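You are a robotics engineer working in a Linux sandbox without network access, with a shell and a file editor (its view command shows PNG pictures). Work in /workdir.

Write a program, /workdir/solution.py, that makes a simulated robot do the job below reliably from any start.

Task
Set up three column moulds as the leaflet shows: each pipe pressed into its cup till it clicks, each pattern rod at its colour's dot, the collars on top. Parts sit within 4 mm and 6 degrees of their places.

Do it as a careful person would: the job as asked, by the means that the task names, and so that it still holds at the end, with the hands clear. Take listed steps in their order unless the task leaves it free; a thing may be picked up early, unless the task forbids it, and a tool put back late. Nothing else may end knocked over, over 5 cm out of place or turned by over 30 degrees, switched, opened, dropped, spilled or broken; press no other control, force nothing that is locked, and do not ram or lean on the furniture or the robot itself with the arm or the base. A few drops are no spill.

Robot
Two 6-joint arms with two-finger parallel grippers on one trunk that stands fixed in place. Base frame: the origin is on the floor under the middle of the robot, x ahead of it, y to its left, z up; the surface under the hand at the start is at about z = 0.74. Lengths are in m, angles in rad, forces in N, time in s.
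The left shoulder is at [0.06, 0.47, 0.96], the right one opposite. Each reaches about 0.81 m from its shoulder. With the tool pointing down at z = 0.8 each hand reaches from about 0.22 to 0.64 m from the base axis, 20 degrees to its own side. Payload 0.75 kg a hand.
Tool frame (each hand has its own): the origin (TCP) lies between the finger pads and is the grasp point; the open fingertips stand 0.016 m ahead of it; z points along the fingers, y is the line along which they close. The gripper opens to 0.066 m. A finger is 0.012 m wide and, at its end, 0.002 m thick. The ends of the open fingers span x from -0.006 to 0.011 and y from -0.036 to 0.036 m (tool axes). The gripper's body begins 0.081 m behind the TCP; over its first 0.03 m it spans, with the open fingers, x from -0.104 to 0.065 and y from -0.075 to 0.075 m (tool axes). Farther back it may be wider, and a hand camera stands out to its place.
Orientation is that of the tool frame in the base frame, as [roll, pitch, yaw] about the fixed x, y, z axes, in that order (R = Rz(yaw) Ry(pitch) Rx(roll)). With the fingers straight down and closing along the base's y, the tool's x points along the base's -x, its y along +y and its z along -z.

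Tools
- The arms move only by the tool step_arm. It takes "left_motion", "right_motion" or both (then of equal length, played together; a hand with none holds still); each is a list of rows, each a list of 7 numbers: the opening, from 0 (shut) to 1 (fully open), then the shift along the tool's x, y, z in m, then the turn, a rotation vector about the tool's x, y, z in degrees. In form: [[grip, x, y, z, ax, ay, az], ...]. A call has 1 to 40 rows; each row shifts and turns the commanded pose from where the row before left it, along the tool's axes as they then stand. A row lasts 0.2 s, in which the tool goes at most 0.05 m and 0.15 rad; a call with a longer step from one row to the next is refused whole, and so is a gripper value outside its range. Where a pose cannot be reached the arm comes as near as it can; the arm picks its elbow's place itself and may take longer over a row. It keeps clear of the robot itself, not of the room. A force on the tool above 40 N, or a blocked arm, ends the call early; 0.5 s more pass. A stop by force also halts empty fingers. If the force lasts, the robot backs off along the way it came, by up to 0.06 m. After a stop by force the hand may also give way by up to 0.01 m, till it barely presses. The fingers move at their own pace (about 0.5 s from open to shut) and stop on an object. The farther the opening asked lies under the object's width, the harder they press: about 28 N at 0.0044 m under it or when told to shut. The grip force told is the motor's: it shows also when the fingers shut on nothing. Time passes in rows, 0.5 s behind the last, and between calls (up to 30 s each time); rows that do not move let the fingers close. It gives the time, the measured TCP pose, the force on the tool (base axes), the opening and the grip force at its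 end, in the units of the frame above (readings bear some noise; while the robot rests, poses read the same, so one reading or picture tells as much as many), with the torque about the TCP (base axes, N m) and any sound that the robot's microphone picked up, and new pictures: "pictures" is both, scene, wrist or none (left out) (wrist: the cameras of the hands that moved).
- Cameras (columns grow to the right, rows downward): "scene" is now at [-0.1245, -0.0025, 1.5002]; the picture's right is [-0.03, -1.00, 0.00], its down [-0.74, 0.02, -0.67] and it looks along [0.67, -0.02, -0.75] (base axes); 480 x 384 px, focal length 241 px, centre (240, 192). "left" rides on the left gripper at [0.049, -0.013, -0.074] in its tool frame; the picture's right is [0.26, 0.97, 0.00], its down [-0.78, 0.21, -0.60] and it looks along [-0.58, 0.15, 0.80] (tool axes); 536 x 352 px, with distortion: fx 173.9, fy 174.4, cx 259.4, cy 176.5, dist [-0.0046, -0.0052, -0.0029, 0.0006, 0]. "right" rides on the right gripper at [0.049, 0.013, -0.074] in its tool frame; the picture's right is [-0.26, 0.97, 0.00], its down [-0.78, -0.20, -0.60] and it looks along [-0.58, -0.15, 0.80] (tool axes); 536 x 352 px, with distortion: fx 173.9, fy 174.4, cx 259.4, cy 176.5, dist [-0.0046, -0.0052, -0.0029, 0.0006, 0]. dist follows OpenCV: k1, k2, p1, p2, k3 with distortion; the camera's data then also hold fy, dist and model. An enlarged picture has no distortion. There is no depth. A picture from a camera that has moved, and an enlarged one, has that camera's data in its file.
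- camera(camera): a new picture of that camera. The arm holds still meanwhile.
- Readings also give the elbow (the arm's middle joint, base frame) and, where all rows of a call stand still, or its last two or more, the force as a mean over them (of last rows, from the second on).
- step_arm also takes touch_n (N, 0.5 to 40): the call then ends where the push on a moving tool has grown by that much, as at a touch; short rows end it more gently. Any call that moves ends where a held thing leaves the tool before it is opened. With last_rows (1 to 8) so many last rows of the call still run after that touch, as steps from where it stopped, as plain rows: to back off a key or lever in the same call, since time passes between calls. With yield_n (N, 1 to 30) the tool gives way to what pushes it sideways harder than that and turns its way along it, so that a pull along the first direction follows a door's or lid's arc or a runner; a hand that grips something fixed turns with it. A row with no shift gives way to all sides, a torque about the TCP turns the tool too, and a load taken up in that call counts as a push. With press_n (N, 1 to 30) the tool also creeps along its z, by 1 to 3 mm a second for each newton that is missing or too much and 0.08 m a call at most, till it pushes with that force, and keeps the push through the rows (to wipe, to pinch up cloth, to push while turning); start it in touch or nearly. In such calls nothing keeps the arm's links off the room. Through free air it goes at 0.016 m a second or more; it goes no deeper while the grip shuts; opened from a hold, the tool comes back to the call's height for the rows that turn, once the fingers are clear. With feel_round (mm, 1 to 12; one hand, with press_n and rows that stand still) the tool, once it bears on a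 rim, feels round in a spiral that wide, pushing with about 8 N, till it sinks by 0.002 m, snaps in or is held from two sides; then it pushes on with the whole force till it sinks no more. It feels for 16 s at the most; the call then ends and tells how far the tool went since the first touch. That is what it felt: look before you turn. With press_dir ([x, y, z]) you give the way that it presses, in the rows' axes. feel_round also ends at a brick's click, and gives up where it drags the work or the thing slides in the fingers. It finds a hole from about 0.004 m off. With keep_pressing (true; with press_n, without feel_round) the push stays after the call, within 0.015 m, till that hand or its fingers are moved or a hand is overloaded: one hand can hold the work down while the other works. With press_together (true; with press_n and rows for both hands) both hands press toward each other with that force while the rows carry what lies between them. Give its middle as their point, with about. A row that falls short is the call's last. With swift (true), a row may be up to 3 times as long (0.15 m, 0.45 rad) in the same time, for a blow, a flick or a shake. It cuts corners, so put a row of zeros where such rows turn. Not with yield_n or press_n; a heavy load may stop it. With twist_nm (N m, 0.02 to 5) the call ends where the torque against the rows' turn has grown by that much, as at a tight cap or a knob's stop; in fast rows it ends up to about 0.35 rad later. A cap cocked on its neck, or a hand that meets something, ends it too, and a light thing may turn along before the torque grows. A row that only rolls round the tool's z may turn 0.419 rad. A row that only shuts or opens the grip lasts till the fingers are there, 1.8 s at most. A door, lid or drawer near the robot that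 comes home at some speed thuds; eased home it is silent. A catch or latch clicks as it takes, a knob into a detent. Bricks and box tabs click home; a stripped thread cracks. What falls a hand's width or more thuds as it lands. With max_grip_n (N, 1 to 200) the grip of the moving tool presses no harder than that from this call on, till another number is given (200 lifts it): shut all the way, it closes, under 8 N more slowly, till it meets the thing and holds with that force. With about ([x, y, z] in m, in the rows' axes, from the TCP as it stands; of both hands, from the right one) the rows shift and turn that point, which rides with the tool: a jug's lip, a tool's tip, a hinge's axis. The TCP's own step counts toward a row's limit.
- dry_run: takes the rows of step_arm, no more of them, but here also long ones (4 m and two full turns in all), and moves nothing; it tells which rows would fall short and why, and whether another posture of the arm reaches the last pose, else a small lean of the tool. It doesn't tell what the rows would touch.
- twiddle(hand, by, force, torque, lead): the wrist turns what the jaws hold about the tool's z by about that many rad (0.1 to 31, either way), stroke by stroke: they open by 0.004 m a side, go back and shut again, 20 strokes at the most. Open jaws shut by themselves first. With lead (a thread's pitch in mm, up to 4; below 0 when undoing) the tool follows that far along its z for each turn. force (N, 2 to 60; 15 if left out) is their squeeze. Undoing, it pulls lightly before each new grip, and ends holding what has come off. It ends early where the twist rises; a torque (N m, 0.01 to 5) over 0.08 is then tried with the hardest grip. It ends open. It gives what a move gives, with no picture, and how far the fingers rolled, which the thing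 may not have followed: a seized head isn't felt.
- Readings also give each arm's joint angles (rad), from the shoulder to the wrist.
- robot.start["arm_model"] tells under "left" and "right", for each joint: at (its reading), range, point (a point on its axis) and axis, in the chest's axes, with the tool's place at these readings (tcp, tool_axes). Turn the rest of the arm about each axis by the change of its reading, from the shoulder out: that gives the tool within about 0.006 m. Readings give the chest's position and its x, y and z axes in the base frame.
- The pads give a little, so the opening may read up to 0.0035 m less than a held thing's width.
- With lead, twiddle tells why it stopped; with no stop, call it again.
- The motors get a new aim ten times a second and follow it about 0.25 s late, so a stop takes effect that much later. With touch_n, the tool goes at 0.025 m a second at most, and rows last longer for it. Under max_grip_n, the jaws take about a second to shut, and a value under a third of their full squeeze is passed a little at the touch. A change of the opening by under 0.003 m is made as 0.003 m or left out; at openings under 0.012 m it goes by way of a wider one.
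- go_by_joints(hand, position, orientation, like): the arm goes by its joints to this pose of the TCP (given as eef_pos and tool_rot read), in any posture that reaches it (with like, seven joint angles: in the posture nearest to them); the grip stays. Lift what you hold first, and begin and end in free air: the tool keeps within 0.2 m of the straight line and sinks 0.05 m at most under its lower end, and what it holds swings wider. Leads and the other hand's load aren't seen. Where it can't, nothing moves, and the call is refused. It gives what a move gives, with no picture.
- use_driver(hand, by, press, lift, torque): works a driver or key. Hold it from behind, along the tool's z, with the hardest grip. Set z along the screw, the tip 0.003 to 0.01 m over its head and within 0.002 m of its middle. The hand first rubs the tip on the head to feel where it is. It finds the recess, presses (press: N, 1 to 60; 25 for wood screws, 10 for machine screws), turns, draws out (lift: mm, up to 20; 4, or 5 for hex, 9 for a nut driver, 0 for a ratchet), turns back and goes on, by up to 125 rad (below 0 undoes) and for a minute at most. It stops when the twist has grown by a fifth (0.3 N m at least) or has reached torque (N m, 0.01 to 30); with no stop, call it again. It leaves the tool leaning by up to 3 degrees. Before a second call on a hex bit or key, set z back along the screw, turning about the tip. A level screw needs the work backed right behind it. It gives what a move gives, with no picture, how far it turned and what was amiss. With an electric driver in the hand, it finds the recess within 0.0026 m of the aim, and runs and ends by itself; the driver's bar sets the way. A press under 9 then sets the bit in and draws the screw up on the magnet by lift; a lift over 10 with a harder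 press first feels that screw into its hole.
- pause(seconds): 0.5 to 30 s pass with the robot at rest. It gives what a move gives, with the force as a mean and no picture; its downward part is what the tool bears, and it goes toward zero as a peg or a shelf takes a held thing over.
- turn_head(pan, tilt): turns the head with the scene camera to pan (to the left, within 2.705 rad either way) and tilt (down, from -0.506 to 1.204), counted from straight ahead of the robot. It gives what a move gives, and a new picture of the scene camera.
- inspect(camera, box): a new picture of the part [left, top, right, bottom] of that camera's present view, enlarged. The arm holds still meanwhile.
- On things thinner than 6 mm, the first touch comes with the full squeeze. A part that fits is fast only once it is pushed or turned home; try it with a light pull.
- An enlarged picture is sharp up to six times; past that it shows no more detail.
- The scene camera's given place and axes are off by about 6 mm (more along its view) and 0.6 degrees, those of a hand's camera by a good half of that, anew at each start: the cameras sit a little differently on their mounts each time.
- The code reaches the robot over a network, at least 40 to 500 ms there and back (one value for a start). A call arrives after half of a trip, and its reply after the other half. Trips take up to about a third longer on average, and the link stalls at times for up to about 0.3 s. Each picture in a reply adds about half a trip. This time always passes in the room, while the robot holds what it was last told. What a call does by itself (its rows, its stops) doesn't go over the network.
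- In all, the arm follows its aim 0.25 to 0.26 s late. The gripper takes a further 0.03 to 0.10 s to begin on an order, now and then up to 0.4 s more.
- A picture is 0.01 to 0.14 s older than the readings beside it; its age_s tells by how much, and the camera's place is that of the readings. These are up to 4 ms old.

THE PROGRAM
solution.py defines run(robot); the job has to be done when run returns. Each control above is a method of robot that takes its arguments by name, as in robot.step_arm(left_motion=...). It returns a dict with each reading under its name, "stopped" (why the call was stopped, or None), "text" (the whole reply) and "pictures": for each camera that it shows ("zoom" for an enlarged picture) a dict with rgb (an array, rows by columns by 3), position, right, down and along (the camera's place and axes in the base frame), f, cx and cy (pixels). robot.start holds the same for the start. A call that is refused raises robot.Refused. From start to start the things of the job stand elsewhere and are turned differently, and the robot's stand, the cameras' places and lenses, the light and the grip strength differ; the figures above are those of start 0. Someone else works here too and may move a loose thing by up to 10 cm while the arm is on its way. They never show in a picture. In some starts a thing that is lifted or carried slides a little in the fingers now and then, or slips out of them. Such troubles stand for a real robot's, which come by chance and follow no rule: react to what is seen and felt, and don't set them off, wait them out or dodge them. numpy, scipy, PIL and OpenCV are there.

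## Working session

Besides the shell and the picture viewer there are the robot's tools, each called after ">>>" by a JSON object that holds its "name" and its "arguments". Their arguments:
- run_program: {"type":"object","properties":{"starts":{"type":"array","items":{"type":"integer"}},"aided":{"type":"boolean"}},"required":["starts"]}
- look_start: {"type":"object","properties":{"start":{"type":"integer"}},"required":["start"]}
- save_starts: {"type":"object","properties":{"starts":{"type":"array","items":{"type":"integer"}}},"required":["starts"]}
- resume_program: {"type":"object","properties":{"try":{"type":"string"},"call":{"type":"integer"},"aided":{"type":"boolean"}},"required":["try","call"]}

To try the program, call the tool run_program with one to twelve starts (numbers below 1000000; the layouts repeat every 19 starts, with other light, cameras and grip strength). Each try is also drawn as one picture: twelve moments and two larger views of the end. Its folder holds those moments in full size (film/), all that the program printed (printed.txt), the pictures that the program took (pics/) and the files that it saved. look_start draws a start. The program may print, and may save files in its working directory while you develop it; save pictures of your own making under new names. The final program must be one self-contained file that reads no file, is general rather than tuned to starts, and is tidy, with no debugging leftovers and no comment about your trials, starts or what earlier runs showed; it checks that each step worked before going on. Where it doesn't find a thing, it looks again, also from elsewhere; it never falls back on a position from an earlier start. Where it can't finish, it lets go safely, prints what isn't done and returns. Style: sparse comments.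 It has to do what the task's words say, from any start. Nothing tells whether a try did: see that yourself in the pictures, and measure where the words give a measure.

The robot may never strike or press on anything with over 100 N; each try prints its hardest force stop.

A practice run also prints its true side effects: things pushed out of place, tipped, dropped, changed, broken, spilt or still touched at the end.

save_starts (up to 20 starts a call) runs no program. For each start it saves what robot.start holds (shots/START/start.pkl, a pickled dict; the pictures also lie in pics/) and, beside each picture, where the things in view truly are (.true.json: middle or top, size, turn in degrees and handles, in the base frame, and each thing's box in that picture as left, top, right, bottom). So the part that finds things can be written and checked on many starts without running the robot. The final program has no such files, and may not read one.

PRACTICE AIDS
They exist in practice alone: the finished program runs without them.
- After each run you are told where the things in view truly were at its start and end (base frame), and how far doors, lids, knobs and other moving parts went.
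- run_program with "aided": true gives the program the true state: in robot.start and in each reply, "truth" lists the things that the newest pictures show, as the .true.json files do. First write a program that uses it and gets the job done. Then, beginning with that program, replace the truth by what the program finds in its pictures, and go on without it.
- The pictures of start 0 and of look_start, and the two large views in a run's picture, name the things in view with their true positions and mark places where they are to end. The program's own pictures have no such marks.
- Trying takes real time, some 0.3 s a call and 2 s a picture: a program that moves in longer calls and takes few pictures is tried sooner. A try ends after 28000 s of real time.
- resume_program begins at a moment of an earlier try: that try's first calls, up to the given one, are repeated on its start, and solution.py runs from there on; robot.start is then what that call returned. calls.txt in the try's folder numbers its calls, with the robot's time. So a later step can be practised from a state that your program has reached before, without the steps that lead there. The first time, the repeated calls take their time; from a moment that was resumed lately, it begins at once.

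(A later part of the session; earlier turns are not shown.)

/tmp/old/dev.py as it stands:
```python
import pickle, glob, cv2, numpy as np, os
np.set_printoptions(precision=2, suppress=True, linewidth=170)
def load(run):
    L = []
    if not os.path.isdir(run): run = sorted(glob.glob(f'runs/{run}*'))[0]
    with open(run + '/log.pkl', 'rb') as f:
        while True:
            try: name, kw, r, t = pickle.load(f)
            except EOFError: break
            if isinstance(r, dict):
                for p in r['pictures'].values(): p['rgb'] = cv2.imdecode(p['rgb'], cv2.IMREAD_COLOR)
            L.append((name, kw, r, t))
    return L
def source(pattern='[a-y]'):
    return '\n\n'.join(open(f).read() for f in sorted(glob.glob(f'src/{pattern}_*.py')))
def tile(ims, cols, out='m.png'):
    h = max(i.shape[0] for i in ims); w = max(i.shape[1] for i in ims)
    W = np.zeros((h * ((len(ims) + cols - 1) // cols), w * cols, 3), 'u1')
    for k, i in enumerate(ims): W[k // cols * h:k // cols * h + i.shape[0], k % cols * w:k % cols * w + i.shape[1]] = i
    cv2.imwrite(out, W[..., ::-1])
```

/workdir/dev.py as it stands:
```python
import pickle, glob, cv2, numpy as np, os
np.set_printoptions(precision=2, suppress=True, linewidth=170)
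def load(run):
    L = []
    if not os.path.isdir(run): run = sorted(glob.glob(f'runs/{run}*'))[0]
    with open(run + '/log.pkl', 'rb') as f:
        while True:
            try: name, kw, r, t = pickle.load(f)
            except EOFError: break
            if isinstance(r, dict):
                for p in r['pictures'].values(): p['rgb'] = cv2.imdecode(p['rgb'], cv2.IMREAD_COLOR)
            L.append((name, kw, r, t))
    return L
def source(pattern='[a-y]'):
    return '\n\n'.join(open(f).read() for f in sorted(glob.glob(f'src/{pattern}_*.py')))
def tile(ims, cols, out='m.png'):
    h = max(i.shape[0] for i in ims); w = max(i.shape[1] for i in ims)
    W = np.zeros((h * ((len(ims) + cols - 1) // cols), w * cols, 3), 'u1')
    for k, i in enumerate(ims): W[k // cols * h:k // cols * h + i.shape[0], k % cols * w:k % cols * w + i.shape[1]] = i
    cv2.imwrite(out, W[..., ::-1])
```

View /workdir/m.png

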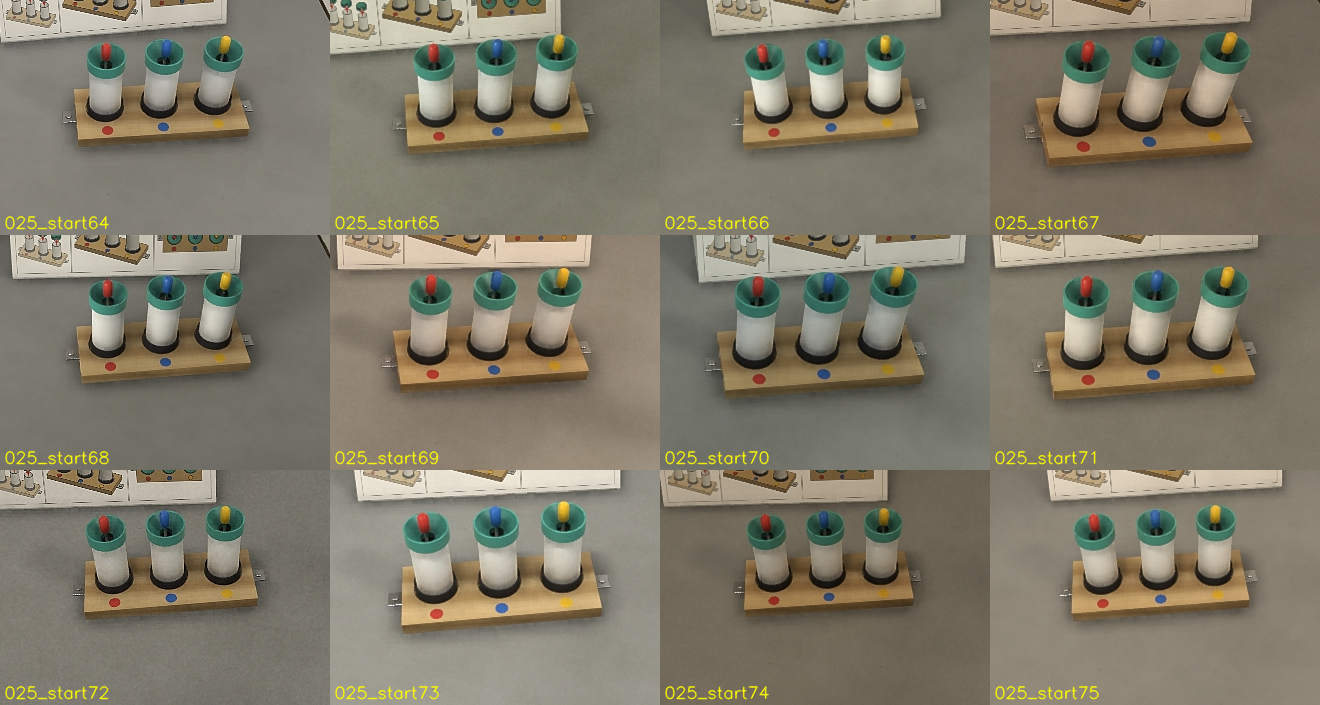

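View /workdir/runs/025_start64/film.png

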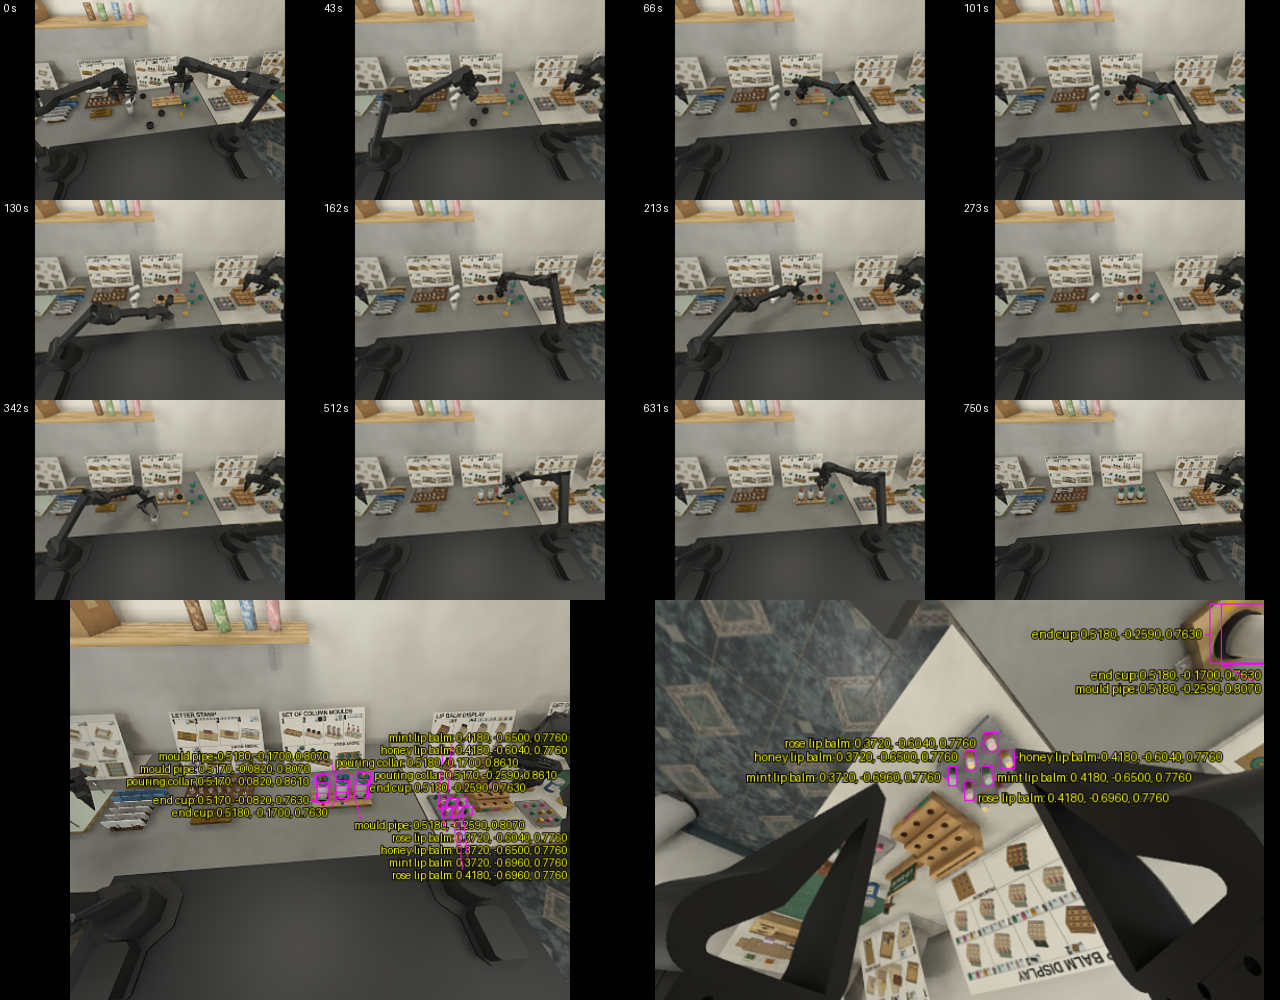

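>>> {"name": "run_program", "arguments": {"starts": [76,77,78,79,80,81,82], "aided": false}}

```text
start 76: the program ran to its end; ended at 681 s after 466 calls; force stops 0; side effects: none; picture: runs/026_start76/film.png
truly, at the start (base frame, m): end cup middle [0.401, -0.005, 0.751], turned -88.0 degrees; red pattern rod middle [0.57, -0.351, 0.81], turned 99.0 degrees; pouring collar middle [0.294, -0.36, 0.754], turned -47.0 degrees; end cup middle [0.474, 0.147, 0.751], turned 0.0 degrees; blue pattern rod middle [0.758, -0.365, 0.81], turned 6.0 degrees; pouring collar middle [0.418, -0.355, 0.754], turned 41.0 degrees; end cup middle [0.597, 0.113, 0.751], turned 149.0 degrees; yellow pattern rod middle [0.434, -0.25, 0.81], turned -38.0 degrees; pouring collar middle [0.688, -0.448, 0.754], turned 174.0 degrees; mould pipe middle [0.326, 0.107, 0.765], turned -124.0 degrees; mould pipe middle [0.567, 0.22, 0.765], turned 117.0 degrees; mould pipe middle [0.686, 0.191, 0.765], turned 166.0 degrees; letter t middle [0.562, 0.324, 0.759], turned -90.0 degrees; letter e middle [0.606, 0.324, 0.759], turned -90.0 degrees; brass letter holder middle [0.453, 0.45, 0.76], turned -90.0 degrees
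truly, at the end (base frame, m): end cup middle [0.518, -0.032, 0.763], turned -79.0 degrees; pouring collar middle [0.518, -0.208, 0.861], turned -162.0 degrees; end cup middle [0.518, -0.119, 0.763], turned -76.0 degrees; pouring collar middle [0.518, -0.119, 0.861], turned -14.0 degrees; end cup middle [0.519, -0.208, 0.763], turned 124.0 degrees; yellow pattern rod middle [0.519, -0.208, 0.827], turned -38.0 degrees; pouring collar middle [0.518, -0.032, 0.861], turned -130.0 degrees; mould pipe middle [0.518, -0.119, 0.807], turned -39.0 degrees; mould pipe middle [0.518, -0.032, 0.807], turned 170.0 degrees; mould pipe middle [0.519, -0.208, 0.807], turned 37.0 degrees; honey lip balm middle [0.372, -0.6, 0.776], turned -90.0 degrees; rose lip balm middle [0.372, -0.554, 0.776], turned -90.0 degrees; mint lip balm middle [0.372, -0.646, 0.776], turned -40.0 degrees; mint lip balm middle [0.418, -0.6, 0.776], turned -90.0 degrees; honey lip balm middle [0.418, -0.554, 0.776], turned -40.0 degrees; rose lip balm middle [0.418, -0.646, 0.776], turned -40.0 degrees
planning anew: a pipe is not where it was

start 77: the program ran to its end; ended at 650 s after 496 calls; force stops 0; side effects: none; picture: runs/026_start77/film.png
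truly, at the start (base frame, m): end cup middle [0.323, 0.077, 0.751], turned -49.0 degrees; red pattern rod middle [0.619, -0.063, 0.81], turned -68.0 degrees; pouring collar middle [0.332, -0.283, 0.754], turned -129.0 degrees; end cup middle [0.483, 0.207, 0.751], turned -110.0 degrees; blue pattern rod middle [0.601, -0.198, 0.81], turned -39.0 degrees; pouring collar middle [0.571, -0.292, 0.754], turned -72.0 degrees; end cup middle [0.599, 0.161, 0.751], turned 177.0 degrees; yellow pattern rod middle [0.399, -0.187, 0.81], turned -58.0 degrees; pouring collar middle [0.741, -0.283, 0.754], turned -8.0 degrees; mould pipe middle [0.298, 0.253, 0.765], turned -156.0 degrees; mould pipe middle [0.446, 0.325, 0.765], turned -23.0 degrees; mould pipe middle [0.619, 0.328, 0.765], turned 80.0 degrees; letter t middle [0.562, 0.424, 0.759], turned -90.0 degrees; letter r middle [0.562, 0.466, 0.759], turned -90.0 degrees; brass letter holder middle [0.453, 0.55, 0.76], turned -90.0 degrees; letter e middle [0.606, 0.424, 0.759], turned -90.0 degrees
truly, at the end (base frame, m): end cup middle [0.518, -0.021, 0.763], turned -67.0 degrees; red pattern rod middle [0.518, 0.069, 0.827], turned -77.0 degrees; pouring collar middle [0.519, 0.068, 0.861], turned -127.0 degrees; end cup middle [0.519, 0.068, 0.763], turned -116.0 degrees; blue pattern rod middle [0.517, -0.022, 0.827], turned -18.0 degrees; pouring collar middle [0.517, -0.021, 0.861], turned -36.0 degrees; end cup middle [0.518, -0.108, 0.763], turned 107.0 degrees; yellow pattern rod middle [0.518, -0.107, 0.827], turned -46.0 degrees; pouring collar middle [0.518, -0.108, 0.861], turned 52.0 degrees; mould pipe middle [0.518, -0.021, 0.807], turned 91.0 degrees; mould pipe middle [0.519, 0.068, 0.807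], turned 74.0 degrees; mould pipe middle [0.518, -0.108, 0.807], turned 36.0 degrees; mint lip balm middle [0.372, -0.546, 0.776], turned -40.0 degrees; honey lip balm middle [0.372, -0.5, 0.776], turned -90.0 degrees; rose lip balm middle [0.418, -0.546, 0.776], turned -40.0 degrees; rose lip balm middle [0.372, -0.454, 0.776], turned -90.0 degrees
planning anew: stopped in row 1 (left hand): the held thing left the tool
planning anew: stopped in row 7 (right hand): the held thing left the tool

start 78: the program ran to its end; ended at 731 s after 463 calls; force stops 0; side effects: none; picture: runs/026_start78/film.png
truly, at the start (base frame, m): end cup middle [0.394, 0.005, 0.751], turned 88.0 degrees; red pattern rod middle [0.395, -0.215, 0.81], turned 166.0 degrees; pouring collar middle [0.415, -0.41, 0.754], turned -118.0 degrees; end cup middle [0.452, 0.086, 0.751], turned -97.0 degrees; blue pattern rod middle [0.564, -0.276, 0.81], turned -98.0 degrees; pouring collar middle [0.55, -0.414, 0.754], turned 125.0 degrees; end cup middle [0.608, 0.051, 0.751], turned -117.0 degrees; yellow pattern rod middle [0.299, -0.225, 0.81], turned -180.0 degrees; pouring collar middle [0.727, -0.374, 0.754], turned 139.0 degrees; mould pipe middle [0.322, 0.17, 0.765], turned -10.0 degrees; mould pipe middle [0.43, 0.21, 0.765], turned -109.0 degrees; mould pipe middle [0.637, 0.203, 0.765], turned 132.0 degrees; letter t middle [0.562, 0.324, 0.759], turned -90.0 degrees; letter r middle [0.562, 0.366, 0.759], turned -90.0 degrees; brass letter holder middle [0.453, 0.45, 0.76], turned -90.0 degrees; letter e middle [0.606, 0.324, 0.759], turned -90.0 degrees
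truly, at the end (base frame, m): end cup middle [0.519, -0.032, 0.763], turned 99.0 degrees; red pattern rod middle [0.52, -0.032, 0.827], turned 125.0 degrees; pouring collar middle [0.517, -0.12, 0.861], turned 2.0 degrees; end cup middle [0.517, -0.12, 0.763], turned -72.0 degrees; blue pattern rod middle [0.517, -0.121, 0.827], turned -83.0 degrees; pouring collar middle [0.518, -0.032, 0.861], turned -145.0 degrees; end cup middle [0.519, -0.208, 0.763], turned -62.0 degrees; yellow pattern rod middle [0.518, -0.208, 0.827], turned 166.0 degrees; pouring collar middle [0.518, -0.207, 0.861], turned -151.0 degrees; mould pipe middle [0.519, -0.032, 0.807], turned 176.0 degrees; mould pipe middle [0.517, -0.12, 0.807], turned -171.0 degrees; mould pipe middle [0.519, -0.208, 0.807], turned -174.0 degrees; honey lip balm middle [0.372, -0.6, 0.776], turned -90.0 degrees; rose lip balm middle [0.372, -0.554, 0.776], turned -90.0 degrees; mint lip balm middle [0.372, -0.646, 0.776], turned -40.0 degrees; mint lip balm middle [0.418, -0.6, 0.776], turned -90.0 degrees
planning anew: a collar is not where it was

start 79: the program ran to its end; ended at 527 s after 415 calls; force stops 0; side effects: none; picture: runs/026_start79/film.png
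truly, at the start (base frame, m): end cup middle [0.374, -0.123, 0.751], turned -85.0 degrees; red pattern rod middle [0.521, -0.357, 0.81], turned 32.0 degrees; pouring collar middle [0.305, -0.434, 0.754], turned 133.0 degrees; end cup middle [0.41, -0.033, 0.751], turned 76.0 degrees; blue pattern rod middle [0.652, -0.333, 0.81], turned -128.0 degrees; pouring collar middle [0.476, -0.446, 0.754], turned 175.0 degrees; end cup middle [0.637, -0.128, 0.751], turned -141.0 degrees; yellow pattern rod middle [0.388, -0.313, 0.81], turned -123.0 degrees; pouring collar middle [0.637, -0.445, 0.754], turned -141.0 degrees; mould pipe middle [0.336, 0.135, 0.765], turned 31.0 degrees; mould pipe middle [0.555, 0.046, 0.79], turned -100.0 degrees; mould pipe middle [0.634, 0.073, 0.79], turned -91.0 degrees; rose lip balm middle [0.372, -0.604, 0.776], turned -90.0 degrees; honey lip balm middle [0.418, -0.604, 0.776], turned -40.0 degrees; mint lip balm middle [0.464, -0.604, 0.776], turned 10.0 degrees
truly, at the end (base frame, m): end cup middle [0.519, -0.082, 0.763], turned -90.0 degrees; red pattern rod middle [0.519, -0.08, 0.827], turned 59.0 degrees; pouring collar middle [0.518, -0.258, 0.861], turned 34.0 degrees; end cup middle [0.517, -0.17, 0.763], turned 113.0 degrees; pouring collar middle [0.517, -0.17, 0.861], turned 166.0 degrees; end cup middle [0.518, -0.257, 0.763], turned 139.0 degrees; yellow pattern rod middle [0.519, -0.257, 0.827], turned -122.0 degrees; pouring collar middle [0.518, -0.082, 0.861], turned -99.0 degrees; mould pipe middle [0.517, -0.17, 0.807], turned -73.0 degrees; mould pipe middle [0.519, -0.082, 0.807], turned -140.0 degrees; mould pipe middle [0.518, -0.257, 0.807], turned -104.0 degrees; rose lip balm middle [0.372,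 -0.604, 0.776], turned -90.0 degrees; honey lip balm middle [0.372, -0.65, 0.776], turned -90.0 degrees; mint lip balm middle [0.372, -0.696, 0.776], turned -40.0 degrees; honey lip balm middle [0.418, -0.604, 0.776], turned -40.0 degrees; mint lip balm middle [0.418, -0.65, 0.776], turned -90.0 degrees

start 80: the program ran to its end; ended at 744 s after 516 calls; force stops 0; side effects: none; picture: runs/026_start80/film.png
truly, at the start (base frame, m): end cup middle [0.299, 0.076, 0.751], turned -65.0 degrees; red pattern rod middle [0.56, -0.197, 0.81], turned 0.0 degrees; pouring collar middle [0.361, -0.291, 0.754], turned -72.0 degrees; end cup middle [0.539, 0.173, 0.751], turned 124.0 degrees; blue pattern rod middle [0.634, -0.076, 0.81], turned 128.0 degrees; pouring collar middle [0.487, -0.257, 0.754], turned -104.0 degrees; end cup middle [0.685, 0.201, 0.751], turned -58.0 degrees; yellow pattern rod middle [0.433, -0.123, 0.81], turned -75.0 degrees; pouring collar middle [0.602, -0.272, 0.754], turned 25.0 degrees; mould pipe middle [0.428, 0.256, 0.765], turned -46.0 degrees; mould pipe middle [0.552, 0.258, 0.79], turned -91.0 degrees; mould pipe middle [0.58, 0.348, 0.765], turned -112.0 degrees; letter t middle [0.562, 0.424, 0.759], turned -90.0 degrees; letter r middle [0.562, 0.466, 0.759], turned -90.0 degrees; brass letter holder middle [0.453, 0.55, 0.76], turned -90.0 degrees; letter e middle [0.606, 0.424, 0.759], turned -90.0 degrees
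truly, at the end (base frame, m): end cup middle [0.518, -0.021, 0.763], turned -79.0 degrees; red pattern rod middle [0.518, 0.067, 0.827], turned 47.0 degrees; pouring collar middle [0.518, -0.108, 0.861], turned 92.0 degrees; end cup middle [0.517, 0.068, 0.763], turned 34.0 degrees; pouring collar middle [0.517, 0.068, 0.861], turned -53.0 degrees; end cup middle [0.519, -0.108, 0.763], turned -48.0 degrees; pouring collar middle [0.517, -0.021, 0.861], turned 72.0 degrees; mould pipe middle [0.517, 0.068, 0.807], turned 77.0 degrees; mould pipe middle [0.518, -0.021, 0.807], turned -149.0 degrees; mould pipe middle [0.519, -0.108, 0.807], turned -4.0 degrees; mint lip balm middle [0.372, -0.546, 0.776], turned -40.0 degrees; honey lip balm middle [0.372, -0.5, 0.776], turned -90.0 degrees; rose lip balm middle [0.418, -0.546, 0.776], turned -40.0 degrees; rose lip balm middle [0.372, -0.454, 0.776], turned -90.0 degrees; mint lip balm middle [0.418, -0.5, 0.776], turned -90.0 degrees; honey lip balm middle [0.464, -0.546, 0.776], turned 10.0 degrees
planning anew: stopped in row 23 (right hand): the held thing left the tool

start 81: the program ran to its end; ended at 641 s after 468 calls; force stops 0; side effects: none; picture: runs/026_start81/film.png
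truly, at the start (base frame, m): end cup middle [0.292, -0.107, 0.751], turned 146.0 degrees; red pattern rod middle [0.546, -0.411, 0.81], turned 18.0 degrees; pouring collar middle [0.294, -0.436, 0.754], turned -56.0 degrees; end cup middle [0.453, 0.054, 0.751], turned -167.0 degrees; blue pattern rod middle [0.617, -0.332, 0.81], turned 2.0 degrees; pouring collar middle [0.538, -0.497, 0.754], turned 3.0 degrees; end cup middle [0.56, -0.018, 0.751], turned -109.0 degrees; yellow pattern rod middle [0.381, -0.378, 0.81], turned 11.0 degrees; pouring collar middle [0.686, -0.457, 0.754], turned -103.0 degrees; mould pipe middle [0.368, 0.115, 0.765], turned -176.0 degrees; mould pipe middle [0.452, 0.167, 0.765], turned -170.0 degrees; mould pipe middle [0.65, 0.11, 0.765], turned 166.0 degrees; letter t middle [0.562, 0.224, 0.759], turned -90.0 degrees; brass letter holder middle [0.453, 0.35, 0.76], turned -90.0 degrees; letter r middle [0.562, 0.266, 0.759], turned -90.0 degrees; letter r middle [0.562, 0.308, 0.759], turned -90.0 degrees
truly, at the end (base frame, m): end cup middle [0.518, -0.133, 0.763], turned 126.0 degrees; pouring collar middle [0.517, -0.308, 0.861], turned -145.0 degrees; end cup middle [0.517, -0.308, 0.763], turned 55.0 degrees; pouring collar middle [0.517, -0.133, 0.861], turned 44.0 degrees; end cup middle [0.517, -0.219, 0.763], turned -69.0 degrees; yellow pattern rod middle [0.516, -0.308, 0.827], turned 13.0 degrees; pouring collar middle [0.517, -0.219, 0.861], turned -52.0 degrees; mould pipe middle [0.518, -0.133, 0.807], turned 134.0 degrees; mould pipe middle [0.517, -0.219, 0.807], turned 20.0 degrees; mould pipe middle [0.517, -0.308, 0.807], turned 42.0 degrees; rose lip balm middle [0.372, -0.654, 0.776], turned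 -90.0 degrees; honey lip balm middle [0.372, -0.7, 0.776], turned -90.0 degrees; honey lip balm middle [0.418, -0.654, 0.776], turned -40.0 degrees; mint lip balm middle [0.372, -0.746, 0.776], turned -40.0 degrees; mint lip balm middle [0.418, -0.7, 0.776], turned -90.0 degrees; mint lip balm middle [0.464, -0.654, 0.776], turned 10.0 degrees

start 82: the program ran to its end; ended at 717 s after 487 calls; force stops 0; side effects: none; picture: runs/026_start82/film.png
truly, at the start (base frame, m): end cup middle [0.35, -0.234, 0.751], turned 116.0 degrees; red pattern rod middle [0.468, -0.529, 0.81], turned -87.0 degrees; pouring collar middle [0.422, -0.647, 0.754], turned -79.0 degrees; end cup middle [0.417, -0.096, 0.751], turned -105.0 degrees; blue pattern rod middle [0.634, -0.442, 0.81], turned 122.0 degrees; pouring collar middle [0.517, -0.621, 0.754], turned -75.0 degrees; end cup middle [0.624, -0.165, 0.751], turned 155.0 degrees; yellow pattern rod middle [0.279, -0.54, 0.81], turned 155.0 degrees; pouring collar middle [0.62, -0.562, 0.754], turned -118.0 degrees; mould pipe middle [0.429, 0.033, 0.765], turned 118.0 degrees; mould pipe middle [0.535, 0.012, 0.765], turned 16.0 degrees; mould pipe middle [0.627, 0.007, 0.765], turned -126.0 degrees; rose lip balm middle [0.372, -0.754, 0.776], turned -90.0 degrees; honey lip balm middle [0.418, -0.754, 0.776], turned -40.0 degrees; brass letter holder middle [0.453, 0.25, 0.76], turned -90.0 degrees; mint lip balm middle [0.464, -0.754, 0.776], turned 10.0 degrees
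truly, at the end (base frame, m): end cup middle [0.518, -0.319, 0.763], turned 122.0 degrees; pouring collar middle [0.517, -0.407, 0.861], turned -9.0 degrees; end cup middle [0.519, -0.232, 0.763], turned -125.0 degrees; blue pattern rod middle [0.519, -0.318, 0.827], turned 137.0 degrees; pouring collar middle [0.519, -0.319, 0.861], turned -10.0 degrees; end cup middle [0.517, -0.407, 0.763], turned -180.0 degrees; yellow pattern rod middle [0.516, -0.407, 0.827], turned -179.0 degrees; pouring collar middle [0.519, -0.232, 0.861], turned -78.0 degrees; mould pipe middle [0.519, -0.232, 0.807], turned 99.0 degrees; mould pipe middle [0.518, -0.319, 0.807], turned 56.0 degrees; mould pipe middle [0.517, -0.407, 0.807], turned -169.0 degrees; rose lip balm middle [0.372, -0.754, 0.776], turned -90.0 degrees; honey lip balm middle [0.418, -0.754, 0.776], turned -40.0 degrees; honey lip balm middle [0.372, -0.8, 0.776], turned -90.0 degrees; mint lip balm middle [0.464, -0.754, 0.776], turned 10.0 degrees; mint lip balm middle [0.418, -0.8, 0.776], turned -90.0 degrees
planning anew: stopped in row 11 (right hand): the held thing left the tool
planning anew: stopped in row 4 (right hand): the held thing left the tool
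```

```bash
cd /workdir && rm -f m.png && python3 ends.py 026 && ls -la m.png && cmp solution.py runs/026_start82/solution.py && echo "same file"; cat runs/02[56]_start*/printed.txt | sed -E 's/row [0-9]+ \((left|right) hand\)/row N/' | sort | uniq -c; echo "tries with slips: $(grep -l 'left the tool' runs/02[56]_start*/printed.txt | wc -l)"; grep -c "pickle\|open(\|truth\|_note" solution.py
```

```text
-rw-r--r-- 1 agent agent 762997 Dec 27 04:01 m.png
same file
      2 planning anew: a collar is not where it was
      1 planning anew: a cup is not where it was
      1 planning anew: a pipe is not where it was
     14 planning anew: stopped in row N: the held thing left the tool
tries with slips: 8
0
```

View /workdir/m.png

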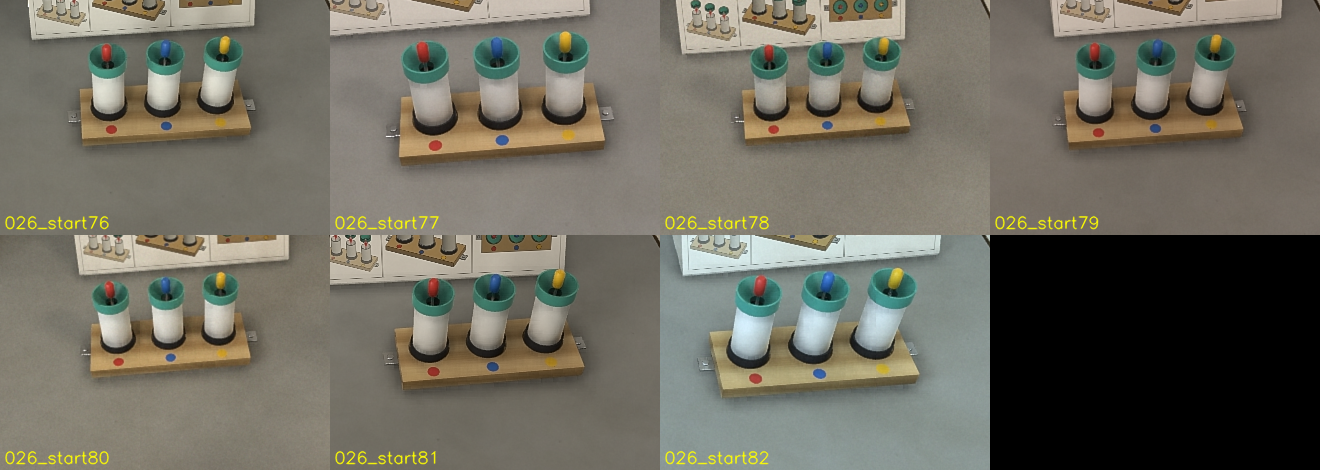

